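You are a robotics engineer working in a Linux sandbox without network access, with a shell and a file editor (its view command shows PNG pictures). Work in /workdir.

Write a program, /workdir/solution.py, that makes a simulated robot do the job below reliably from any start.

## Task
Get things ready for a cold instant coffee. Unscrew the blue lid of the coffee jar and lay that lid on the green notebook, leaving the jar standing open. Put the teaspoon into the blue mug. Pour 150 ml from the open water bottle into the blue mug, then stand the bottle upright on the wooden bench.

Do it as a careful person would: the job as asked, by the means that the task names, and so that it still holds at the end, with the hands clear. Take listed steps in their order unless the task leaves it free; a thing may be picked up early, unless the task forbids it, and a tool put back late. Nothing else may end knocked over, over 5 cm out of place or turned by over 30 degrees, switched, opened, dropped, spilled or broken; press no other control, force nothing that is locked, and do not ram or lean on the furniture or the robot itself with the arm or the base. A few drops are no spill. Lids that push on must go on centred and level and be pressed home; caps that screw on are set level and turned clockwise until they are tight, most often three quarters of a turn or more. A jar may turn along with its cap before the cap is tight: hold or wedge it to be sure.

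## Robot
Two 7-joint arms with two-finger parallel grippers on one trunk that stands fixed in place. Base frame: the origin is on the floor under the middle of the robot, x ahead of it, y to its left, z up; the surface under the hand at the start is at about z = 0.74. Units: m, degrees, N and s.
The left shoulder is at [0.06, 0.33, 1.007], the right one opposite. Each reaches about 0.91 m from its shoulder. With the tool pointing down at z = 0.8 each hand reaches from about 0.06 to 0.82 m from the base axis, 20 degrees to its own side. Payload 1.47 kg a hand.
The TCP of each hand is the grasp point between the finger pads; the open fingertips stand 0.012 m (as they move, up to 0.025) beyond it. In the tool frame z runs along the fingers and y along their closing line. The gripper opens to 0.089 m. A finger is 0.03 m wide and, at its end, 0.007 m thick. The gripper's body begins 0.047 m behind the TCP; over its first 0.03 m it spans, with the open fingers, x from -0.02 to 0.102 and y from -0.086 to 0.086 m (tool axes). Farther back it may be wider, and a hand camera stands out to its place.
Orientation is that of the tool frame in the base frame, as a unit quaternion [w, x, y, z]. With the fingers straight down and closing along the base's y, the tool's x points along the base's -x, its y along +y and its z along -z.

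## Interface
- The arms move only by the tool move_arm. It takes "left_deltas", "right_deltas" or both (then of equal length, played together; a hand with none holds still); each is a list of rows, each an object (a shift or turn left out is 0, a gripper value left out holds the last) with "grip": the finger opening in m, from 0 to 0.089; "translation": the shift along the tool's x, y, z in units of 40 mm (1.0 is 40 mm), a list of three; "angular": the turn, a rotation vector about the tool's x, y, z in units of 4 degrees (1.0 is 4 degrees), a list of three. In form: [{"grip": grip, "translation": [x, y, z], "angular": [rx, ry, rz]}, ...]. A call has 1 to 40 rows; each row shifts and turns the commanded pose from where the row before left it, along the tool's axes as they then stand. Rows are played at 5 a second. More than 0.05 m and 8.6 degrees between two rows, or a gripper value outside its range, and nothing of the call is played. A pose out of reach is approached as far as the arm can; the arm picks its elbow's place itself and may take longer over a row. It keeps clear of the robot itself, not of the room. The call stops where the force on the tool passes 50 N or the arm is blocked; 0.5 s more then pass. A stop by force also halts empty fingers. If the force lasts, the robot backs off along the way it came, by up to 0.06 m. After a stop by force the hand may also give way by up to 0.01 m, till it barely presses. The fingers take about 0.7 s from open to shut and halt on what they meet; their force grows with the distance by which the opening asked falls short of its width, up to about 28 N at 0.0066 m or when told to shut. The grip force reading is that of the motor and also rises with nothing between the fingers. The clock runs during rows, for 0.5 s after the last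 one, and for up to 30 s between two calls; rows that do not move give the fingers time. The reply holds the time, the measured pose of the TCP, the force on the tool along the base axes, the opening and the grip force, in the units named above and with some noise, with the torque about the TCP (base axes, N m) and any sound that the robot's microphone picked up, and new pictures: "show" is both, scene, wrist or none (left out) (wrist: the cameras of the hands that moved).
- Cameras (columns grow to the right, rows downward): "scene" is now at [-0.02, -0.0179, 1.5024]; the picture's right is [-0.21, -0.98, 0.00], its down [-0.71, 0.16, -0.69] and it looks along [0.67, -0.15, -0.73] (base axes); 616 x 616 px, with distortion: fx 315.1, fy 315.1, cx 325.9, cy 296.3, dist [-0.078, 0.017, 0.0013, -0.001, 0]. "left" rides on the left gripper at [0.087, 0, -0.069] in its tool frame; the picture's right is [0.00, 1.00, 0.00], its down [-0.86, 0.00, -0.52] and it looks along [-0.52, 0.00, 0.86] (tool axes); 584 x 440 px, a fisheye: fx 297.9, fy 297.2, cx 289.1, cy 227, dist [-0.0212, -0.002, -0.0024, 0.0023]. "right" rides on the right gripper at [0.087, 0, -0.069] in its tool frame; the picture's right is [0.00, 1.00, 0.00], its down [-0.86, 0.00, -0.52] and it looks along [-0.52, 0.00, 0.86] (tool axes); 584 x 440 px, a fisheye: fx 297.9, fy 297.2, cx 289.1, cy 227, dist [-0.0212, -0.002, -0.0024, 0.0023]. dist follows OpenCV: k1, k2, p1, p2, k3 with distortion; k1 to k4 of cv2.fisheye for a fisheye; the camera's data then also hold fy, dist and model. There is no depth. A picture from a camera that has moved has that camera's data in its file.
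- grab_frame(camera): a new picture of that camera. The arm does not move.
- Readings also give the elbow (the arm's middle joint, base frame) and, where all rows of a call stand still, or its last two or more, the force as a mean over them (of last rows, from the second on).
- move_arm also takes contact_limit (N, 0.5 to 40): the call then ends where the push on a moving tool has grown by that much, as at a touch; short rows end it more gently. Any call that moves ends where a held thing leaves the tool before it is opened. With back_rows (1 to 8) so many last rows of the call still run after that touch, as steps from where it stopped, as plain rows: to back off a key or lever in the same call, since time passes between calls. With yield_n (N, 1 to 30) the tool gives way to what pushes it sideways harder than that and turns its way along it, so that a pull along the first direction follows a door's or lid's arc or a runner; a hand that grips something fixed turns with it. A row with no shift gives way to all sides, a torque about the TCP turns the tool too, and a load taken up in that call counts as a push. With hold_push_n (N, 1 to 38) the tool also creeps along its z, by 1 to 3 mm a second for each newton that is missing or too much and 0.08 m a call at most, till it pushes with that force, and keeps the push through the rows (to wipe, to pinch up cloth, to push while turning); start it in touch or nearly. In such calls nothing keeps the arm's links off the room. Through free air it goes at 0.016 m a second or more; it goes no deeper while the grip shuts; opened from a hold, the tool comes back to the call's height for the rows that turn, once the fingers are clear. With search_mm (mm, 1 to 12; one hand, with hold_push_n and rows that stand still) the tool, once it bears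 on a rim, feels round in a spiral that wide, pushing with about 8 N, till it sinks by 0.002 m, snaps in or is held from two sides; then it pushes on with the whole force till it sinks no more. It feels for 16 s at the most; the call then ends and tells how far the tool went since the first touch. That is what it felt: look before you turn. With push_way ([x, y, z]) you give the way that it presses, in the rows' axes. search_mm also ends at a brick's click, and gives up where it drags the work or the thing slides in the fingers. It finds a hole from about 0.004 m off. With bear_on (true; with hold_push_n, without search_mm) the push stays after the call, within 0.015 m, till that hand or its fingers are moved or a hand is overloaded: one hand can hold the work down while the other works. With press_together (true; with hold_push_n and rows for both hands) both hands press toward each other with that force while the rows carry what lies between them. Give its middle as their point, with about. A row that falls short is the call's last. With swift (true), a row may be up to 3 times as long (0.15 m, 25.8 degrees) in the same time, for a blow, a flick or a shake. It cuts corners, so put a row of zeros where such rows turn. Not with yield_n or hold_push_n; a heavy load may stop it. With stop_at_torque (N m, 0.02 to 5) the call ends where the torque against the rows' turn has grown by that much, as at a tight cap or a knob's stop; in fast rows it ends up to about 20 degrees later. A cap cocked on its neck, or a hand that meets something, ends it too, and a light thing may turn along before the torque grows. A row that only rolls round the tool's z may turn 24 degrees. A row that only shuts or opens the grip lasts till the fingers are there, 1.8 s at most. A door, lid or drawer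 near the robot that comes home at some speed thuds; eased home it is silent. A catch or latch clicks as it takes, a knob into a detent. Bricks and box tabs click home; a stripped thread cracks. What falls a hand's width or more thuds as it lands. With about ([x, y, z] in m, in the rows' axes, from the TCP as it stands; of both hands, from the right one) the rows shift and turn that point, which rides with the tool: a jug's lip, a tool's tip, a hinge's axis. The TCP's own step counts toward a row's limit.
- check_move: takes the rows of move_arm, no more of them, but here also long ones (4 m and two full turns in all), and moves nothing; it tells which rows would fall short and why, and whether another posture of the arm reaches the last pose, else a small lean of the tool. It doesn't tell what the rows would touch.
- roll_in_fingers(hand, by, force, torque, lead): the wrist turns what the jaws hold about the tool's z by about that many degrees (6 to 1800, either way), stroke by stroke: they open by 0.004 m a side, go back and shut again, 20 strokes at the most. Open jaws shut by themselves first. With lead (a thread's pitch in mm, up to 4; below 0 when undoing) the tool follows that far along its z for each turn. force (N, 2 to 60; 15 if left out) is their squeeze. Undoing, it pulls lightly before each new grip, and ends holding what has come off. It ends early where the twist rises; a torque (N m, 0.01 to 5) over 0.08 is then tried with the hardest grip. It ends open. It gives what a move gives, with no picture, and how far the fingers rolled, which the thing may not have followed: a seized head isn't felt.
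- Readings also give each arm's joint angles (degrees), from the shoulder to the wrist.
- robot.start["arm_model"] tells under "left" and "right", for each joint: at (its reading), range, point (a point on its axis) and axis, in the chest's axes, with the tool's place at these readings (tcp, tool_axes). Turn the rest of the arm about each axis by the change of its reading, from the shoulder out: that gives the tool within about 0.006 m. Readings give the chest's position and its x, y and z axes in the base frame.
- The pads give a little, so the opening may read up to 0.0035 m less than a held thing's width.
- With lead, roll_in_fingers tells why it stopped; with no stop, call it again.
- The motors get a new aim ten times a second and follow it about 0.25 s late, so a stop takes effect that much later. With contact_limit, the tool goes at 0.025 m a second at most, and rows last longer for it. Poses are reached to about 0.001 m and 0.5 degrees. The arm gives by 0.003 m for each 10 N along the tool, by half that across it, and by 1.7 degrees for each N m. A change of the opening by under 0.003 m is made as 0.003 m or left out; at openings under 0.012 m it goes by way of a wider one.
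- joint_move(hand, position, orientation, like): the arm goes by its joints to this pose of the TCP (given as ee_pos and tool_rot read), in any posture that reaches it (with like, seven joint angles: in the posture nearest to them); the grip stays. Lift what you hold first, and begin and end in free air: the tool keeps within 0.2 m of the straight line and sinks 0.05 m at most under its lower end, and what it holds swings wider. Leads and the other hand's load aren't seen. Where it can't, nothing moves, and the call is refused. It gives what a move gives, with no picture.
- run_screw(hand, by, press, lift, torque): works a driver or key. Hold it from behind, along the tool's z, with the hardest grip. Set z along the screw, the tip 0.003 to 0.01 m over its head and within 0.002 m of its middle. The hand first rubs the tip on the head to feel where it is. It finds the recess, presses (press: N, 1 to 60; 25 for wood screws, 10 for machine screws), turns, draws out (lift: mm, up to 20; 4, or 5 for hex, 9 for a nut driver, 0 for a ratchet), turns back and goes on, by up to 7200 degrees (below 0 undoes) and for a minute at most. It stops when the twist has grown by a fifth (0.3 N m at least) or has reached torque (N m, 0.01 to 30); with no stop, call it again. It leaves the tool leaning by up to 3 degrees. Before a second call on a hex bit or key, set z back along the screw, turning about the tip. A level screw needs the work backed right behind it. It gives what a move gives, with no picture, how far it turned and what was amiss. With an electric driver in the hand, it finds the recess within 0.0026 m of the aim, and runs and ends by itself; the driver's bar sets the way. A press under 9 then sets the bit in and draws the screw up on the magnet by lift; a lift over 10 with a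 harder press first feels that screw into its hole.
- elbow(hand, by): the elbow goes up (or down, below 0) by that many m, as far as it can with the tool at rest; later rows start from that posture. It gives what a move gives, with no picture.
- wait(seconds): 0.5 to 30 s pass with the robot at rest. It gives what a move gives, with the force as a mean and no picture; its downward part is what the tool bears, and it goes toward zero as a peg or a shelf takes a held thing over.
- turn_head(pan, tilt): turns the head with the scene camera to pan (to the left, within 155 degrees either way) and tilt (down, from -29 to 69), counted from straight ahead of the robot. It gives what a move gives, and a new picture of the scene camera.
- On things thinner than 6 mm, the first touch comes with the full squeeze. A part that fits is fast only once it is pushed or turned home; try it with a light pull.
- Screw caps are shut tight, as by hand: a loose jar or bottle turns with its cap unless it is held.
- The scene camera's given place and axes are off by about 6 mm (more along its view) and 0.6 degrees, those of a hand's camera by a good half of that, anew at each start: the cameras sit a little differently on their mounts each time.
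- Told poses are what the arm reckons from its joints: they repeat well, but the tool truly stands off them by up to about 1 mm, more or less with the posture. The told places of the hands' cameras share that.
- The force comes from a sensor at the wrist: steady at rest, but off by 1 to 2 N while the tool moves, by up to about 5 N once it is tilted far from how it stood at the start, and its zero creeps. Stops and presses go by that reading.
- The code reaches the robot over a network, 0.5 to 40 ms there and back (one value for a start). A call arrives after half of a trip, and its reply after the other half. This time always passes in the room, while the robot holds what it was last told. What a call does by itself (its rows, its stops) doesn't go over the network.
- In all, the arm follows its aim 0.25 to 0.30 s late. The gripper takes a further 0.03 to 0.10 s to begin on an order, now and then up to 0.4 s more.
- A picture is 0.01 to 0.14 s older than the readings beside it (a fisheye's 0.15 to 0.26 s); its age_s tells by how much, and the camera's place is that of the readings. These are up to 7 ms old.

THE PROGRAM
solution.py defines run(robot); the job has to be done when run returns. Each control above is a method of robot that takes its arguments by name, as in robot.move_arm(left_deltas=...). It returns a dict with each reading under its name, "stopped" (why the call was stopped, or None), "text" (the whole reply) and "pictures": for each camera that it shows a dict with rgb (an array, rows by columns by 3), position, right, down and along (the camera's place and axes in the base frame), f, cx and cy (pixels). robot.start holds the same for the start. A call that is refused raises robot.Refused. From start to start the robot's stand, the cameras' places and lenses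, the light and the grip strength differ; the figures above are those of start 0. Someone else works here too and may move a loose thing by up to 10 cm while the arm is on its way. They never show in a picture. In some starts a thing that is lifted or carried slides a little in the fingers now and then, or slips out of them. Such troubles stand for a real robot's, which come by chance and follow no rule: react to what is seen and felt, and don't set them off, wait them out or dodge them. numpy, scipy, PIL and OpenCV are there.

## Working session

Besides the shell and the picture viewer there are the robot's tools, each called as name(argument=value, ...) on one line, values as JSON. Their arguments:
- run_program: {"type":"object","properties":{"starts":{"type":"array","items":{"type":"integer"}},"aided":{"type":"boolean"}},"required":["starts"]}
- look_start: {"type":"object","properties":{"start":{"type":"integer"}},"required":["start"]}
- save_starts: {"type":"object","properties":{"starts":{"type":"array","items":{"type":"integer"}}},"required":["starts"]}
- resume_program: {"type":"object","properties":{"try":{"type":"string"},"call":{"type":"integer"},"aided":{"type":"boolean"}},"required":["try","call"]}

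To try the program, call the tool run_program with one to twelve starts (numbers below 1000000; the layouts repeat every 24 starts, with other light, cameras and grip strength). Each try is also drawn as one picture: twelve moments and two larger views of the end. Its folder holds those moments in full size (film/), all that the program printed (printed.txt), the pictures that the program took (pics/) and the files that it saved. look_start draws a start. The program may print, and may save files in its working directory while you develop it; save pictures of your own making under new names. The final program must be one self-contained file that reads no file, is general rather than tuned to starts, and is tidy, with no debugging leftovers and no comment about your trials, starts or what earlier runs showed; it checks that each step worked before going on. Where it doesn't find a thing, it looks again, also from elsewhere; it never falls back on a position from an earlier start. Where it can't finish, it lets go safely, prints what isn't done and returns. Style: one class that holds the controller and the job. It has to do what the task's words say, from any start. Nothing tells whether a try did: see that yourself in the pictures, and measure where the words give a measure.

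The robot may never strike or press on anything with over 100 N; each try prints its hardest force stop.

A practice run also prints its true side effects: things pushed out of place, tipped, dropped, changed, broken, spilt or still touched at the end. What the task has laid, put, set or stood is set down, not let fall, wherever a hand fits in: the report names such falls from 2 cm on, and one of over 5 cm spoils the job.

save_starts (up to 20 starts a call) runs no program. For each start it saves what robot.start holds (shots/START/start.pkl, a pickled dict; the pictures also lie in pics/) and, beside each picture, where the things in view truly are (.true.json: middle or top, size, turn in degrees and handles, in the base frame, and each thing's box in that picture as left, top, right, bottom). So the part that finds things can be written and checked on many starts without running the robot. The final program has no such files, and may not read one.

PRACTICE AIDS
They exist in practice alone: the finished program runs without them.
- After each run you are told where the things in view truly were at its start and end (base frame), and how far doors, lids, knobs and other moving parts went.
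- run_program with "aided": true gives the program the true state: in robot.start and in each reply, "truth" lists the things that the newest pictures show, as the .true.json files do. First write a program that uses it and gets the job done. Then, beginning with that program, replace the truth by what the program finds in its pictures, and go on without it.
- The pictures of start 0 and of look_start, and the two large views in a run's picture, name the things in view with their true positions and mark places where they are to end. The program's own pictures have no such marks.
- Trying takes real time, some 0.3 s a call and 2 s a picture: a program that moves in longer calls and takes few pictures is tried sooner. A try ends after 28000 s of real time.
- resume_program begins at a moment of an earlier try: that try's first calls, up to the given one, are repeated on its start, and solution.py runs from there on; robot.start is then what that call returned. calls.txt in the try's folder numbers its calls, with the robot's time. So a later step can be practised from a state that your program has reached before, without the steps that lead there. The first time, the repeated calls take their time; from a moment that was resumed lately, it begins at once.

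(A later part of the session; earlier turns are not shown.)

run_program(starts=[6,8,10,11,12,14,15,16,17,18])

```text
start 6: the program ran to its end; ended at 510 s after 199 calls; force stops 0; side effects: none; picture: runs/024_start6/film.png
truly, at the start (base frame, m): coffee jar middle [0.34, -0.03, 0.821], turned -90.0 degrees; teaspoon middle [0.33, 0.15, 0.747], turned -90.0 degrees; mug middle [0.35, -0.218, 0.787], turned -90.0 degrees; water bottle middle [0.54, -0.05, 0.846], turned -90.0 degrees; work bench top [0.735, 0.17, 0.74], turned -90.0 degrees; lid middle [0.34, -0.03, 0.893], turned -90.0 degrees; half-built keyboard middle [0.525, 0.24, 0.75], turned -87.0 degrees; letter keycap middle [0.521, 0.311, 0.768], turned -90.0 degrees; letter keycap middle [0.52, 0.33, 0.768], turned -90.0 degrees; letter keycap middle [0.54, 0.317, 0.768], turned -90.0 degrees; letter keycap middle [0.519, 0.349, 0.768], turned -90.0 degrees; letter keycap middle [0.539, 0.336, 0.768], turned -90.0 degrees; letter keycap middle [0.538, 0.355, 0.768], turned -90.0 degrees; notebook middle [0.58, -0.23, 0.747], turned -90.0 degrees
truly, at the end (base frame, m): coffee jar middle [0.34, -0.03, 0.821], turned -85.0 degrees; teaspoon middle [0.366, -0.194, 0.808], turned -162.0 degrees; mug middle [0.35, -0.218, 0.787], turned -90.0 degrees; water bottle middle [0.541, -0.049, 0.846], turned -90.0 degrees; work bench top [0.735, 0.17, 0.74], turned -90.0 degrees; letter keycap middle [0.521, 0.311, 0.768], turned -90.0 degrees; letter keycap middle [0.52, 0.33, 0.768], turned -90.0 degrees; letter keycap middle [0.519, 0.349, 0.768], turned -90.0 degrees; letter keycap middle [0.54, 0.317, 0.768], turned -90.0 degrees; letter keycap middle [0.539,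 0.336, 0.768], turned -90.0 degrees; fn key socket middle [0.491, 0.172, 0.747], slid to -0.0 (shut 0.0, open 0.0); letter keycap middle [0.538, 0.355, 0.768], turned -90.0 degrees; half-built keyboard middle [0.525, 0.24, 0.75], turned -87.0 degrees; ctrl key socket middle [0.492, 0.153, 0.747], slid to -0.0 (shut 0.0, open 0.0); lid middle [0.579, -0.23, 0.767], turned -79.0 degrees; left key socket middle [0.493, 0.134, 0.747], slid to -0.0 (shut 0.0, open 0.0)
truly, parts that move: alt key socket slides from 0 (shut) to 0 (open) mm: -0 at the start, -0 to -0 on the way, -0 at the end; fn key socket slides from 0 (shut) to 0 (open) mm: -0 at the start, -0 to -0 on the way, -0 at the end; ctrl key socket slides from 0 (shut) to 0 (open) mm: -0 at the start, -0 to -0 on the way, -0 at the end; comma key socket slides from 0 (shut) to 0 (open) mm: -0 at the start, -0 to -0 on the way, -0 at the end; dot key socket slides from 0 (shut) to 0 (open) mm: -0 at the start, -0 to -0 on the way, -0 at the end; slash key socket slides from 0 (shut) to 0 (open) mm: -0 at the start, -0 to -0 on the way, -0 at the end; left key socket slides from 0 (shut) to 0 (open) mm: -0 at the start, -0 to -0 on the way, -0 at the end; shift key socket slides from 0 (shut) to 0 (open) mm: -0 at the start, -0 to -0 on the way, -0 at the end
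Done; the mug holds about 156 ml.

start 8: the program ran to its end; ended at 541 s after 224 calls; force stops 0; side effects: none; picture: runs/024_start8/film.png
truly, at the start (base frame, m): coffee jar middle [0.34, 0.02, 0.821], turned -90.0 degrees; teaspoon middle [0.33, 0.2, 0.747], turned -90.0 degrees; mug middle [0.35, -0.168, 0.787], turned -90.0 degrees; water bottle middle [0.54, 0.0, 0.846], turned -90.0 degrees; work bench top [0.735, 0.22, 0.74], turned -90.0 degrees; lid middle [0.34, 0.02, 0.893], turned -90.0 degrees; notebook middle [0.58, -0.18, 0.747], turned -90.0 degrees
truly, at the end (base frame, m): coffee jar middle [0.339, 0.021, 0.821], turned -85.0 degrees; teaspoon middle [0.366, -0.144, 0.809], turned -161.0 degrees; mug middle [0.35, -0.168, 0.787], turned -90.0 degrees; water bottle middle [0.541, 0.003, 0.846], turned -79.0 degrees; work bench top [0.735, 0.22, 0.74], turned -90.0 degrees; fn key socket middle [0.491, 0.222, 0.747], slid to -0.0 (shut 0.0, open 0.0); ctrl key socket middle [0.492, 0.203, 0.747], slid to -0.0 (shut 0.0, open 0.0); letter keycap middle [0.521, 0.361, 0.768], turned -90.0 degrees; left key socket middle [0.493, 0.184, 0.747], slid to -0.0 (shut 0.0, open 0.0); letter keycap middle [0.52, 0.38, 0.768], turned -90.0 degrees; down key socket middle [0.494, 0.165, 0.747], slid to -0.0 (shut 0.0, open 0.0); half-built keyboard middle [0.525, 0.29, 0.75], turned -87.0 degrees; letter keycap middle [0.54, 0.367, 0.768], turned -90.0 degrees; letter keycap middle [0.519, 0.399, 0.768], turned -90.0 degrees; right key socket middle [0.495, 0.146, 0.747], slid to -0.0 (shut 0.0, open 0.0); letter keycap middle [0.539, 0.386, 0.768], turned -90.0 degrees
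truly, parts that move: ctrl key socket slides from 0 (shut) to 0 (open) mm: -0 at the start, -0 to -0 on the way, -0 at the end; fn key socket slides from 0 (shut) to 0 (open) mm: -0 at the start, -0 to -0 on the way, -0 at the end; left key socket slides from 0 (shut) to 0 (open) mm: -0 at the start, -0 to -0 on the way, -0 at the end; alt key socket slides from 0 (shut) to 0 (open) mm: -0 at the start, -0 to -0 on the way, -0 at the end; down key socket slides from 0 (shut) to 0 (open) mm: -0 at the start, -0 to -0 on the way, -0 at the end; shift key socket slides from 0 (shut) to 0 (open) mm: -0 at the start, -0 to -0 on the way, -0 at the end; slash key socket slides from 0 (shut) to 0 (open) mm: -0 at the start, -0 to -0 on the way, -0 at the end; right key socket slides from 0 (shut) to 0 (open) mm: -0 at the start, -0 to -0 on the way, -0 at the end
Trying again: the bottle does not sit well in the fingers.
Done; the mug holds about 151 ml.

start 10: the program ran to its end; ended at 633 s after 349 calls; force stops 0; side effects: none; picture: runs/024_start10/film.png
truly, at the start (base frame, m): coffee jar middle [0.34, 0.07, 0.821], turned -90.0 degrees; teaspoon middle [0.33, 0.25, 0.747], turned -90.0 degrees; mug middle [0.35, -0.118, 0.787], turned -90.0 degrees; water bottle middle [0.54, 0.05, 0.846], turned -90.0 degrees; work bench top [0.735, 0.27, 0.74], turned -90.0 degrees; lid middle [0.34, 0.07, 0.893], turned -90.0 degrees; notebook middle [0.58, -0.13, 0.747], turned -90.0 degrees; half-built keyboard middle [0.525, 0.34, 0.75], turned -87.0 degrees; letter keycap middle [0.521, 0.411, 0.768], turned -90.0 degrees
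truly, at the end (base frame, m): coffee jar middle [0.34, 0.071, 0.821], turned -86.0 degrees; teaspoon middle [0.371, -0.095, 0.81], turned -159.0 degrees; mug middle [0.35, -0.118, 0.787], turned -90.0 degrees; water bottle middle [0.54, 0.051, 0.846], turned -96.0 degrees; work bench top [0.735, 0.27, 0.74], turned -90.0 degrees; down key socket middle [0.494, 0.215, 0.747], slid to -0.0 (shut 0.0, open 0.0); lid middle [0.578, -0.133, 0.767], turned -78.0 degrees; left key socket middle [0.493, 0.234, 0.747], slid to -0.0 (shut 0.0, open 0.0); up key socket middle [0.513, 0.216, 0.747], slid to -0.0 (shut 0.0, open 0.0); notebook middle [0.58, -0.13, 0.747], turned -90.0 degrees; ctrl key socket middle [0.492, 0.253, 0.747], slid to -0.0 (shut 0.0, open 0.0); shift key socket middle [0.511, 0.242, 0.747], slid to -0.0 (shut 0.0, open 0.0); fn key socket middle [0.491, 0.272, 0.747], slid to -0.0 (shut 0.0, open 0.0); slash key socket middle [0.51, 0.268, 0.747], slid to -0.0 (shut 0.0, open 0.0); alt key socket middle [0.49, 0.29, 0.747], slid to -0.0 (shut 0.0, open 0.0); dot key socket middle [0.509, 0.287, 0.747], slid to -0.0 (shut 0.0, open 0.0)
truly, parts that move: right key socket slides from 0 (shut) to 0 (open) mm: -0 at the start, -0 to -0 on the way, -0 at the end; down key socket slides from 0 (shut) to 0 (open) mm: -0 at the start, -0 to -0 on the way, -0 at the end; left key socket slides from 0 (shut) to 0 (open) mm: -0 at the start, -0 to -0 on the way, -0 at the end; ctrl key socket slides from 0 (shut) to 0 (open) mm: -0 at the start, -0 to -0 on the way, -0 at the end; end key socket slides from 0 (shut) to 0 (open) mm: -0 at the start, -0 to -0 on the way, -0 at the end; up key socket slides from 0 (shut) to 0 (open) mm: -0 at the start, -0 to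 -0 on the way, -0 at the end; shift key socket slides from 0 (shut) to 0 (open) mm: -0 at the start, -0 to -0 on the way, -0 at the end; fn key socket slides from 0 (shut) to 0 (open) mm: -0 at the start, -0 to -0 on the way, -0 at the end
Trying again: the spoon is not where it was.
Trying again: the spoon has slipped out of the fingers.
Trying again: the left hand has no clear way.
Trying again: the left hand has no clear way.
Trying again: the left hand has no clear way.
Trying again: the left hand has no clear way.
Trying again: the left hand has no clear way.
Giving up: the left hand has no clear way. Not done: standing the bottle on the bench.
The left hand stays where it is: the left hand has no clear way.

start 11: the program ran to its end; ended at 503 s after 200 calls; force stops 0; side effects: none; picture: runs/024_start11/film.png
truly, at the start (base frame, m): coffee jar middle [0.34, 0.02, 0.821], turned -90.0 degrees; teaspoon middle [0.33, 0.2, 0.747], turned -90.0 degrees; mug middle [0.35, -0.168, 0.787], turned -90.0 degrees; water bottle middle [0.54, 0.0, 0.846], turned -90.0 degrees; work bench top [0.735, 0.22, 0.74], turned -90.0 degrees; lid middle [0.34, 0.02, 0.893], turned -90.0 degrees
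truly, at the end (base frame, m): coffee jar middle [0.341, 0.02, 0.821], turned -86.0 degrees; teaspoon middle [0.367, -0.143, 0.809], turned -161.0 degrees; mug middle [0.35, -0.168, 0.787], turned -90.0 degrees; water bottle middle [0.54, 0.001, 0.846], turned -77.0 degrees; work bench top [0.735, 0.22, 0.74], turned -90.0 degrees; alt key socket middle [0.49, 0.24, 0.747], slid to -0.0 (shut 0.0, open 0.0); fn key socket middle [0.491, 0.222, 0.747], slid to -0.0 (shut 0.0, open 0.0); ctrl key socket middle [0.492, 0.203, 0.747], slid to -0.0 (shut 0.0, open 0.0); letter keycap middle [0.521, 0.361, 0.768], turned -90.0 degrees; left key socket middle [0.493, 0.184, 0.747], slid to -0.0 (shut 0.0, open 0.0); letter keycap middle [0.52, 0.38, 0.768], turned -90.0 degrees; down key socket middle [0.494, 0.165, 0.747], slid to -0.0 (shut 0.0, open 0.0); half-built keyboard middle [0.525, 0.29, 0.75], turned -87.0 degrees; letter keycap middle [0.54, 0.367, 0.768], turned -90.0 degrees; letter keycap middle [0.519, 0.399, 0.768], turned -90.0 degrees; right key socket middle [0.495, 0.146, 0.747], slid to -0.0 (shut 0.0, open 0.0)
truly, parts that move: ctrl key socket slides from 0 (shut) to 0 (open) mm: -0 at the start, -0 to -0 on the way, -0 at the end; fn key socket slides from 0 (shut) to 0 (open) mm: -0 at the start, -0 to -0 on the way, -0 at the end; left key socket slides from 0 (shut) to 0 (open) mm: -0 at the start, -0 to -0 on the way, -0 at the end; alt key socket slides from 0 (shut) to 0 (open) mm: -0 at the start, -0 to -0 on the way, -0 at the end; down key socket slides from 0 (shut) to 0 (open) mm: -0 at the start, -0 to -0 on the way, -0 at the end; shift key socket slides from 0 (shut) to 0 (open) mm: -0 at the start, -0 to -0 on the way, -0 at the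 end; right key socket slides from 0 (shut) to 0 (open) mm: -0 at the start, -0 to -0 on the way, -0 at the end; dot key socket slides from 0 (shut) to 0 (open) mm: -0 at the start, -0 to -0 on the way, -0 at the end
Done; the mug holds about 149 ml.

start 12: the program ran to its end; ended at 507 s after 199 calls; force stops 0; side effects: none; picture: runs/024_start12/film.png
truly, at the start (base frame, m): coffee jar middle [0.34, -0.03, 0.821], turned -90.0 degrees; teaspoon middle [0.33, 0.15, 0.747], turned -90.0 degrees; mug middle [0.35, -0.218, 0.787], turned -90.0 degrees; water bottle middle [0.54, -0.05, 0.846], turned -90.0 degrees; work bench top [0.735, 0.17, 0.74], turned -90.0 degrees; lid middle [0.34, -0.03, 0.893], turned -90.0 degrees; notebook middle [0.58, -0.23, 0.747], turned -90.0 degrees; letter keycap middle [0.521, 0.311, 0.768], turned -90.0 degrees
truly, at the end (base frame, m): coffee jar middle [0.34, -0.031, 0.821], turned -86.0 degrees; teaspoon middle [0.368, -0.195, 0.809], turned -160.0 degrees; mug middle [0.35, -0.218, 0.787], turned -90.0 degrees; water bottle middle [0.544, -0.05, 0.846], turned -103.0 degrees; work bench top [0.735, 0.17, 0.74], turned -90.0 degrees; letter keycap middle [0.521, 0.311, 0.768], turned -90.0 degrees; letter keycap middle [0.52, 0.33, 0.768], turned -90.0 degrees; letter keycap middle [0.519, 0.349, 0.768], turned -90.0 degrees; letter keycap middle [0.54, 0.317, 0.768], turned -90.0 degrees; letter keycap middle [0.539, 0.336, 0.768], turned -90.0 degrees; letter keycap middle [0.538, 0.355, 0.768], turned -90.0 degrees; half-built keyboard middle [0.525, 0.24, 0.75], turned -87.0 degrees; ctrl key socket middle [0.492, 0.153, 0.747], slid to -0.0 (shut 0.0, open 0.0); lid middle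 [0.58, -0.232, 0.767], turned -79.0 degrees; left key socket middle [0.493, 0.134, 0.747], slid to -0.0 (shut 0.0, open 0.0); down key socket middle [0.494, 0.115, 0.747], slid to -0.0 (shut 0.0, open 0.0)
truly, parts that move: alt key socket slides from 0 (shut) to 0 (open) mm: -0 at the start, -0 to -0 on the way, -0 at the end; fn key socket slides from 0 (shut) to 0 (open) mm: -0 at the start, -0 to -0 on the way, -0 at the end; ctrl key socket slides from 0 (shut) to 0 (open) mm: -0 at the start, -0 to -0 on the way, -0 at the end; comma key socket slides from 0 (shut) to 0 (open) mm: -0 at the start, -0 to -0 on the way, -0 at the end; dot key socket slides from 0 (shut) to 0 (open) mm: -0 at the start, -0 to -0 on the way, -0 at the end; slash key socket slides from 0 (shut) to 0 (open) mm: -0 at the start, -0 to -0 on the way, -0 at the end; left key socket slides from 0 (shut) to 0 (open) mm: -0 at the start, -0 to -0 on the way, -0 at the end; shift key socket slides from 0 (shut) to 0 (open) mm: -0 at the start, -0 to -0 on the way, -0 at the end
Done; the mug holds about 149 ml.

start 14: the program ran to its end; ended at 506 s after 200 calls; force stops 0; side effects: none; picture: runs/024_start14/film.png
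truly, at the start (base frame, m): coffee jar middle [0.34, 0.02, 0.821], turned -90.0 degrees; teaspoon middle [0.33, 0.2, 0.747], turned -90.0 degrees; mug middle [0.35, -0.168, 0.787], turned -90.0 degrees; water bottle middle [0.54, 0.0, 0.846], turned -90.0 degrees; work bench top [0.735, 0.22, 0.74], turned -90.0 degrees; lid middle [0.34, 0.02, 0.893], turned -90.0 degrees; notebook middle [0.58, -0.18, 0.747], turned -90.0 degrees
truly, at the end (base frame, m): coffee jar middle [0.34, 0.021, 0.821], turned -86.0 degrees; teaspoon middle [0.366, -0.144, 0.808], turned -164.0 degrees; mug middle [0.35, -0.168, 0.787], turned -90.0 degrees; water bottle middle [0.539, 0.001, 0.846], turned -90.0 degrees; work bench top [0.735, 0.22, 0.74], turned -90.0 degrees; fn key socket middle [0.491, 0.222, 0.747], slid to -0.0 (shut 0.0, open 0.0); ctrl key socket middle [0.492, 0.203, 0.747], slid to -0.0 (shut 0.0, open 0.0); letter keycap middle [0.521, 0.361, 0.768], turned -90.0 degrees; left key socket middle [0.493, 0.184, 0.747], slid to -0.0 (shut 0.0, open 0.0); letter keycap middle [0.52, 0.38, 0.768], turned -90.0 degrees; down key socket middle [0.494, 0.165, 0.747], slid to -0.0 (shut 0.0, open 0.0); half-built keyboard middle [0.525, 0.29, 0.75], turned -87.0 degrees; letter keycap middle [0.54, 0.367, 0.768], turned -90.0 degrees; letter keycap middle [0.519, 0.399, 0.768], turned -90.0 degrees; right key socket middle [0.495, 0.146, 0.747], slid to -0.0 (shut 0.0, open 0.0); letter keycap middle [0.539, 0.386, 0.768], turned -90.0 degrees
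truly, parts that move: ctrl key socket slides from 0 (shut) to 0 (open) mm: -0 at the start, -0 to -0 on the way, -0 at the end; fn key socket slides from 0 (shut) to 0 (open) mm: -0 at the start, -0 to -0 on the way, -0 at the end; left key socket slides from 0 (shut) to 0 (open) mm: -0 at the start, -0 to -0 on the way, -0 at the end; alt key socket slides from 0 (shut) to 0 (open) mm: -0 at the start, -0 to -0 on the way, -0 at the end; down key socket slides from 0 (shut) to 0 (open) mm: -0 at the start, -0 to -0 on the way, -0 at the end; slash key socket slides from 0 (shut) to 0 (open) mm: -0 at the start, -0 to -0 on the way, -0 at the end; shift key socket slides from 0 (shut) to 0 (open) mm: -0 at the start, -0 to -0 on the way, -0 at the end; right key socket slides from 0 (shut) to 0 (open) mm: -0 at the start, -0 to -0 on the way, -0 at the end
Done; the mug holds about 156 ml.

start 15: the program ran to its end; ended at 759 s after 385 calls; force stops 0; side effects: none; picture: runs/024_start15/film.png
truly, at the start (base frame, m): coffee jar middle [0.34, 0.07, 0.821], turned -90.0 degrees; teaspoon middle [0.33, 0.25, 0.747], turned -90.0 degrees; mug middle [0.35, -0.118, 0.787], turned -90.0 degrees; water bottle middle [0.54, 0.05, 0.846], turned -90.0 degrees; work bench top [0.735, 0.27, 0.74], turned -90.0 degrees; lid middle [0.34, 0.07, 0.893], turned -90.0 degrees; notebook middle [0.58, -0.13, 0.747], turned -90.0 degrees
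truly, at the end (base frame, m): coffee jar middle [0.34, 0.071, 0.821], turned -86.0 degrees; teaspoon middle [0.368, -0.101, 0.809], turned 177.0 degrees; mug middle [0.35, -0.118, 0.787], turned -90.0 degrees; water bottle middle [0.541, 0.05, 0.846], turned -90.0 degrees; work bench top [0.735, 0.27, 0.74], turned -90.0 degrees; fn key socket middle [0.491, 0.272, 0.747], slid to -0.0 (shut 0.0, open 0.0); ctrl key socket middle [0.492, 0.253, 0.747], slid to -0.0 (shut 0.0, open 0.0); left key socket middle [0.493, 0.234, 0.747], slid to -0.0 (shut 0.0, open 0.0); down key socket middle [0.494, 0.215, 0.747], slid to -0.0 (shut 0.0, open 0.0); right key socket middle [0.495, 0.196, 0.747], slid to -0.0 (shut 0.0, open 0.0); half-built keyboard middle [0.525, 0.34, 0.75], turned -87.0 degrees; letter keycap middle [0.521, 0.411, 0.768], turned -90.0 degrees; letter keycap middle [0.52, 0.43, 0.768], turned -90.0 degrees; letter keycap middle [0.54, 0.417, 0.768], turned -90.0 degrees; home key socket middle [0.57, 0.2, 0.747], slid to -0.0 (shut 0.0, open 0.0); lid middle [0.578, -0.131, 0.767], turned -79.0 degrees
truly, parts that move: right key socket slides from 0 (shut) to 0 (open) mm: -0 at the start, -0 to -0 on the way, -0 at the end; down key socket slides from 0 (shut) to 0 (open) mm: -0 at the start, -0 to -0 on the way, -0 at the end; left key socket slides from 0 (shut) to 0 (open) mm: -0 at the start, -0 to -0 on the way, -0 at the end; ctrl key socket slides from 0 (shut) to 0 (open) mm: -0 at the start, -0 to -0 on the way, -0 at the end; end key socket slides from 0 (shut) to 0 (open) mm: -0 at the start, -0 to -0 on the way, -0 at the end; up key socket slides from 0 (shut) to 0 (open) mm: -0 at the start, -0 to -0 on the way, -0 at the end; shift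 key socket slides from 0 (shut) to 0 (open) mm: -0 at the start, -0 to -0 on the way, -0 at the end; fn key socket slides from 0 (shut) to 0 (open) mm: -0 at the start, -0 to -0 on the way, -0 at the end
Trying again: the spoon is not where it was.
Trying again: the spoon is not to be seen.
Trying again: the spoon is not to be seen.
Trying again: the spoon is not to be seen.
Done; the mug holds about 152 ml.

start 16: the program ran to its end; ended at 596 s after 261 calls; force stops 0; side effects: none; picture: runs/024_start16/film.png
truly, at the start (base frame, m): coffee jar middle [0.34, 0.02, 0.821], turned -90.0 degrees; teaspoon middle [0.33, 0.2, 0.747], turned -90.0 degrees; mug middle [0.35, -0.168, 0.787], turned -90.0 degrees; water bottle middle [0.54, 0.0, 0.846], turned -90.0 degrees; work bench top [0.735, 0.22, 0.74], turned -90.0 degrees; lid middle [0.34, 0.02, 0.893], turned -90.0 degrees; notebook middle [0.58, -0.18, 0.747], turned -90.0 degrees; letter keycap middle [0.521, 0.361, 0.768], turned -90.0 degrees; half-built keyboard middle [0.525, 0.29, 0.75], turned -87.0 degrees; letter keycap middle [0.52, 0.38, 0.768], turned -90.0 degrees; letter keycap middle [0.54, 0.367, 0.768], turned -90.0 degrees; letter keycap middle [0.519, 0.399, 0.768], turned -90.0 degrees; letter keycap middle [0.539, 0.386, 0.768], turned -90.0 degrees; letter keycap middle [0.538, 0.405, 0.768], turned -90.0 degrees; red key switch middle [0.638, 0.269, 0.749], turned -118.0 degrees; red key switch middle [0.642, 0.235, 0.749], turned -96.0 degrees
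truly, at the end (base frame, m): coffee jar middle [0.34, 0.021, 0.821], turned -85.0 degrees; teaspoon middle [0.366, -0.143, 0.809], turned -162.0 degrees; mug middle [0.35, -0.168, 0.787], turned -90.0 degrees; water bottle middle [0.541, 0.0, 0.846], turned -94.0 degrees; work bench top [0.735, 0.22, 0.74], turned -90.0 degrees; fn key socket middle [0.491, 0.222, 0.747], slid to -0.0 (shut 0.0, open 0.0); ctrl key socket middle [0.492, 0.203, 0.747], slid to -0.0 (shut 0.0, open 0.0); letter keycap middle [0.521, 0.361, 0.768], turned -90.0 degrees; left key socket middle [0.493, 0.184, 0.747], slid to -0.0 (shut 0.0, open 0.0); letter keycap middle [0.52, 0.38, 0.768], turned -90.0 degrees; down key socket middle [0.494, 0.165, 0.747], slid to -0.0 (shut 0.0, open 0.0); half-built keyboard middle [0.525, 0.29, 0.75], turned -87.0 degrees; letter keycap middle [0.54, 0.367, 0.768], turned -90.0 degrees; letter keycap middle [0.519, 0.399, 0.768], turned -90.0 degrees; right key socket middle [0.495, 0.146, 0.747], slid to -0.0 (shut 0.0, open 0.0); letter keycap middle [0.539, 0.386, 0.768], turned -90.0 degrees
truly, parts that move: ctrl key socket slides from 0 (shut) to 0 (open) mm: -0 at the start, -0 to -0 on the way, -0 at the end; fn key socket slides from 0 (shut) to 0 (open) mm: -0 at the start, -0 to -0 on the way, -0 at the end; left key socket slides from 0 (shut) to 0 (open) mm: -0 at the start, -0 to -0 on the way, -0 at the end; alt key socket slides from 0 (shut) to 0 (open) mm: -0 at the start, -0 to -0 on the way, -0 at the end; down key socket slides from 0 (shut) to 0 (open) mm: -0 at the start, -0 to -0 on the way, -0 at the end; shift key socket slides from 0 (shut) to 0 (open) mm: -0 at the start, -0 to -0 on the way, -0 at the end; slash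 key socket slides from 0 (shut) to 0 (open) mm: -0 at the start, -0 to -0 on the way, -0 at the end; right key socket slides from 0 (shut) to 0 (open) mm: -0 at the start, -0 to -0 on the way, -0 at the end
Trying again: the lid is not where it was.
Done; the mug holds about 155 ml.

start 17: the program ran to its end; ended at 569 s after 330 calls; force stops 0; side effects: none; picture: runs/024_start17/film.png
truly, at the start (base frame, m): coffee jar middle [0.34, 0.07, 0.821], turned -90.0 degrees; teaspoon middle [0.33, 0.25, 0.747], turned -90.0 degrees; mug middle [0.35, -0.118, 0.787], turned -90.0 degrees; water bottle middle [0.54, 0.05, 0.846], turned -90.0 degrees; work bench top [0.735, 0.27, 0.74], turned -90.0 degrees; lid middle [0.34, 0.07, 0.893], turned -90.0 degrees; half-built keyboard middle [0.525, 0.34, 0.75], turned -87.0 degrees; letter keycap middle [0.521, 0.411, 0.768], turned -90.0 degrees; letter keycap middle [0.52, 0.43, 0.768], turned -90.0 degrees; letter keycap middle [0.54, 0.417, 0.768], turned -90.0 degrees; letter keycap middle [0.539, 0.436, 0.768], turned -90.0 degrees; letter keycap middle [0.519, 0.449, 0.768], turned -90.0 degrees; letter keycap middle [0.538, 0.455, 0.768], turned -90.0 degrees; red key switch middle [0.642, 0.285, 0.749], turned -96.0 degrees; red key switch middle [0.648, 0.253, 0.749], turned -85.0 degrees; red key switch middle [0.638, 0.319, 0.749], turned -118.0 degrees
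truly, at the end (base frame, m): coffee jar middle [0.34, 0.071, 0.821], turned -85.0 degrees; teaspoon middle [0.289, 0.289, 0.747], turned -97.0 degrees; mug middle [0.35, -0.118, 0.787], turned -90.0 degrees; water bottle middle [0.54, 0.05, 0.846], turned -90.0 degrees; work bench top [0.735, 0.27, 0.74], turned -90.0 degrees; half-built keyboard middle [0.525, 0.34, 0.75], turned -87.0 degrees; letter keycap middle [0.521, 0.411, 0.768], turned -90.0 degrees; letter keycap middle [0.52, 0.43, 0.768], turned -90.0 degrees; letter keycap middle [0.54, 0.417, 0.768], turned -90.0 degrees; lid middle [0.578, -0.131, 0.767], turned -80.0 degrees; letter keycap middle [0.519, 0.449, 0.768], turned -90.0 degrees; letter keycap middle [0.539, 0.436, 0.768], turned -90.0 degrees; letter keycap middle [0.538, 0.455, 0.768], turned -90.0 degrees; notebook middle [0.58, -0.13, 0.747], turned -90.0 degrees; red key switch middle [0.642, 0.285, 0.749], turned -96.0 degrees; red key switch middle [0.638, 0.319, 0.749], turned -118.0 degrees
truly, parts that move: right key socket slides from 0 (shut) to 0 (open) mm: -0 at the start, -0 to -0 on the way, -0 at the end; down key socket slides from 0 (shut) to 0 (open) mm: -0 at the start, -0 to -0 on the way, -0 at the end; left key socket slides from 0 (shut) to 0 (open) mm: -0 at the start, -0 to -0 on the way, -0 at the end; ctrl key socket slides from 0 (shut) to 0 (open) mm: -0 at the start, -0 to -0 on the way, -0 at the end; end key socket slides from 0 (shut) to 0 (open) mm: -0 at the start, -0 to -0 on the way, -0 at the end; up key socket slides from 0 (shut) to 0 (open) mm: -0 at the start, -0 to -0 on the way, -0 at the end; fn key socket slides from 0 (shut) to 0 (open) mm: -0 at the start, -0 to -0 on the way, -0 at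 the end; page down key socket slides from 0 (shut) to 0 (open) mm: -0 at the start, -0 to -0 on the way, -0 at the end
Trying again: the spoon is not where it was.
Trying again: the spoon is not to be seen.
Trying again: the spoon is not to be seen.
Trying again: the spoon is not to be seen.
Trying again: the spoon is not to be seen.
Giving up: the spoon is not to be seen. Not done: putting the spoon into the mug, pouring the water, standing the bottle on the bench.

start 18: the program ran to its end; ended at 497 s after 199 calls; force stops 0; side effects: none; picture: runs/024_start18/film.png
truly, at the start (base frame, m): coffee jar middle [0.34, 0.02, 0.821], turned -90.0 degrees; teaspoon middle [0.33, 0.2, 0.747], turned -90.0 degrees; mug middle [0.35, -0.168, 0.787], turned -90.0 degrees; water bottle middle [0.54, 0.0, 0.846], turned -90.0 degrees; work bench top [0.735, 0.22, 0.74], turned -90.0 degrees; lid middle [0.34, 0.02, 0.893], turned -90.0 degrees; half-built keyboard middle [0.525, 0.29, 0.75], turned -87.0 degrees; letter keycap middle [0.521, 0.361, 0.768], turned -90.0 degrees; letter keycap middle [0.52, 0.38, 0.768], turned -90.0 degrees; letter keycap middle [0.54, 0.367, 0.768], turned -90.0 degrees; letter keycap middle [0.519, 0.399, 0.768], turned -90.0 degrees; letter keycap middle [0.539, 0.386, 0.768], turned -90.0 degrees; letter keycap middle [0.538, 0.405, 0.768], turned -90.0 degrees; red key switch middle [0.648, 0.203, 0.749], turned -85.0 degrees; red key switch middle [0.642, 0.235, 0.749], turned -96.0 degrees
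truly, at the end (base frame, m): coffee jar middle [0.339, 0.021, 0.821], turned -86.0 degrees; teaspoon middle [0.368, -0.145, 0.809], turned -162.0 degrees; mug middle [0.35, -0.168, 0.787], turned -90.0 degrees; water bottle middle [0.539, 0.001, 0.846], turned -90.0 degrees; work bench top [0.735, 0.22, 0.74], turned -90.0 degrees; letter keycap middle [0.521, 0.361, 0.768], turned -90.0 degrees; letter keycap middle [0.52, 0.38, 0.768], turned -90.0 degrees; down key socket middle [0.494, 0.165, 0.747], slid to -0.0 (shut 0.0, open 0.0); half-built keyboard middle [0.525, 0.29, 0.75], turned -87.0 degrees; letter keycap middle [0.54, 0.367, 0.768], turned -90.0 degrees; letter keycap middle [0.519, 0.399, 0.768], turned -90.0 degrees; letter keycap middle [0.539, 0.386, 0.768], turned -90.0 degrees; lid middle [0.577, -0.181, 0.767], turned -79.0 degrees; letter keycap middle [0.538, 0.405, 0.768], turned -90.0 degrees; minus key socket middle [0.566, 0.226, 0.747], slid to -0.0 (shut 0.0, open 0.0); equals key socket middle [0.567, 0.207, 0.747], slid to -0.0 (shut 0.0, open 0.0)
truly, parts that move: ctrl key socket slides from 0 (shut) to 0 (open) mm: -0 at the start, -0 to -0 on the way, -0 at the end; fn key socket slides from 0 (shut) to 0 (open) mm: -0 at the start, -0 to -0 on the way, -0 at the end; left key socket slides from 0 (shut) to 0 (open) mm: -0 at the start, -0 to -0 on the way, -0 at the end; alt key socket slides from 0 (shut) to 0 (open) mm: -0 at the start, -0 to -0 on the way, -0 at the end; down key socket slides from 0 (shut) to 0 (open) mm: -0 at the start, -0 to -0 on the way, -0 at the end; shift key socket slides from 0 (shut) to 0 (open) mm: -0 at the start, -0 to -0 on the way, -0 at the end; slash key socket slides from 0 (shut)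 to 0 (open) mm: -0 at the start, -0 to -0 on the way, -0 at the end; right key socket slides from 0 (shut) to 0 (open) mm: -0 at the start, -0 to -0 on the way, -0 at the end
Done; the mug holds about 151 ml.
```

```bash
cd /workdir; cat sm.sh; ./sm.sh 024 2>&1 | head -150; wc -l src/*.py
```

```text
#!/bin/bash
# sm.sh NNN : summary of the traces
for d in runs/$1*; do echo "== $d"; python3 - $d <<'P'
import sys,re
L=open(sys.argv[1]+'/trace.txt').read().splitlines();out=[];low={}
for l in L:
    w=l.split()
    if len(w)<2:continue
    if w[1]=='locate':
        m=float(l.split(']')[1].split()[0]);low[w[2]]=min(low.get(w[2],1),m)
    elif w[1]=='pour_share':out.append('%.1f°=%.0f'%(float(w[2]),float(w[3]))+('' if w[4]=='20' else 'az'+w[4]))
    elif w[1]=='water_line':
        if w[2]=='None':out.append('?')
    elif w[1]=='lower':out.append('%s:z%s%s'%(w[0],l.split()[-1].rstrip(']') or l.split()[-2],'' if w[3]=='True' else ' NOTOUCH'))
    elif w[1]=='stem_azimuth':out.append('stem%s/%s'%(w[2][:-4],w[3][:4]))
    elif w[1]=='bottle_grasp':
        g=w[2][:5]
        if g!=low.get('g'):out.append('g'+g);low['g']=g
    elif w[1]=='STOP':
        if 'changed by as much' not in l:out.append(l[:70])
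    elif w[1]!='take':out.append(l.replace('PRINT ','').replace('Trying again: ','')[:70])
low.pop('g',0);print(' | '.join(out));print('  low:',*['%s %.2f'%k for k in low.items()])
P
done
== runs/024_start10
40 STOP it has come off its thread and is still held | 60:z0.7738 | 82 stays spoon NO | 83 the spoon is not where it was. | 119:z0.7678 | 129 STOP stopped in row 3 (left hand): the held thing left the tool; t | 129 HEARD thud | 131 the spoon has slipped out of the fingers. | 170:z0.768 | 189:z0.8479 | stem20/0.94 | g0.851 | g0.855 | g0.854 | 79.0°=61 | 82.2°=121 | 83.2°=138 | 83.6°=149 | 280 the left hand has no clear way. | 290 the left hand has no clear way. | 300 the left hand has no clear way. | 310 the left hand has no clear way. | 320 the left hand has no clear way. | 330 Giving up: the left hand has no clear way. Not done: standing the  | 340 The left hand stays where it is: the left hand has no clear way. | 343:z0.8586
  low: lid 0.87 mug 0.61 bottle 0.61 notebook 0.91 spoon 0.32 rim 0.80
== runs/024_start11
40 STOP it has come off its thread and is still held | 60:z0.7763 | 85:z0.7679 | 104:z0.8386 | stem24/0.86 | g0.850 | g0.856 | g0.857 | ? | 79.0°=20 | 83.6°=90 | 85.8°=132 | 86.4°=149 | 190:z0.8569 | 193 Done; the mug holds about 149 ml.
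  low: lid 0.88 mug 0.73 bottle 0.55 notebook 0.90 spoon 0.58 rim 0.85
== runs/024_start12
40 STOP it has come off its thread and is still held | 60:z0.7779 | 85:z0.7683 | 104:z0.8404 | stem20/0.68 | g0.850 | g0.849 | 79.0°=60 | 82.2°=114 | 83.5°=133 | 84.1°=149 | 189:z0.8531 | 192 Done; the mug holds about 149 ml.
  low: lid 0.70 mug 0.69 bottle 0.62 notebook 0.87 spoon 0.55 rim 0.90
== runs/024_start14
40 STOP it has come off its thread and is still held | 60:z0.7764 | 85:z0.7688 | 104:z0.8429 | stem21/0.46 | g0.850 | g0.848 | ? | 79.0°=20 | 83.6°=88 | 85.8°=137 | 86.3°=156 | 190:z0.8499 | 193 Done; the mug holds about 156 ml.
  low: lid 0.89 mug 0.76 bottle 0.49 notebook 0.90 spoon 0.64 rim 0.89
== runs/024_start15
40 STOP it has come off its thread and is still held | 60:z0.7776 | 82 stays spoon NO | 83 the spoon is not where it was. | 132 the spoon is not to be seen. | 180 the spoon is not to be seen. | 228 the spoon is not to be seen. | 263:z0.769 | 290:z0.8334 | stem358/0.77 | g0.849 | g0.848 | 79.0°=34 | 83.1°=87 | 85.4°=133 | 86.0°=152 | 375:z0.8495 | 378 Done; the mug holds about 152 ml.
  low: lid 0.87 mug 0.62 bottle 0.59 notebook 0.91 spoon 0.36 rim 0.81
== runs/024_start16
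40 STOP it has come off its thread and is still held | 60:z0.7961 | 64 stays lid NO | 64 the lid is not where it was. | 121:z0.7806 | 146:z0.7681 | 165:z0.8427 | stem21/0.93 | g0.850 | g0.849 | g0.850 | g0.848 | 79.0°=57 | 82.3°=106 | g0.849 | 83.9°=142 | 84.2°=155 | 251:z0.8501 | 254 Done; the mug holds about 155 ml.
  low: lid 0.23 mug 0.68 bottle 0.50 notebook 0.87 spoon 0.62 rim 0.85
== runs/024_start17
40 STOP it has come off its thread and is still held | 60:z0.7777 | 82 stays spoon NO | 83 the spoon is not where it was. | 132 the spoon is not to be seen. | 180 the spoon is not to be seen. | 228 the spoon is not to be seen. | 276 the spoon is not to be seen. | 324 Giving up: the spoon is not to be seen. Not done: putting the spoo
  low: lid 0.87 mug 0.65 bottle 0.86 notebook 0.92 spoon 0.35
== runs/024_start18
40 STOP it has come off its thread and is still held | 60:z0.7773 | 85:z0.7677 | 104:z0.8403 | stem18/0.96 | g0.851 | g0.850 | ? | 79.0°=20 | 83.6°=65 | 86.7°=136 | g0.851 | 87.2°=151 | 189:z0.85 | 192 Done; the mug holds about 151 ml.
  low: lid 0.80 mug 0.73 bottle 0.51 notebook 0.90 spoon 0.61 rim 0.86
== runs/024_start6
40 STOP it has come off its thread and is still held | 60:z0.7769 | 85:z0.7681 | 104:z0.8438 | stem23/0.56 | g0.850 | g0.848 | ? | 79.0°=20 | 83.6°=66 | 86.6°=134 | 87.2°=156 | 189:z0.8499 | 192 Done; the mug holds about 156 ml.
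  low: lid 0.72 mug 0.72 bottle 0.64 notebook 0.89 spoon 0.64 rim 0.89
== runs/024_start8
40 STOP it has come off its thread and is still held | 60:z0.7735 | 85:z0.7681 | 104:z0.8424 | stem21/0.98 | g0.866 | 139 the bottle does not sit well in the fingers. | 145:z0.8662 | g0.850 | g0.848 | 79.0°=29 | 83.3°=89 | 85.5°=128 | 86.3°=151 | 214:z0.8539 | 217 Done; the mug holds about 151 ml.
  low: lid 0.86 mug 0.76 bottle 0.49 notebook 0.89 spoon 0.64 rim 0.80
  200 src/a_head.py
  182 src/b_find.py
   79 src/c_water.py
  117 src/m_core.py
  174 src/n_plan.py
   68 src/p_jar.py
   64 src/q_spoon.py
  112 src/r_pour.py
   65 src/s_job.py
 1061 total
```

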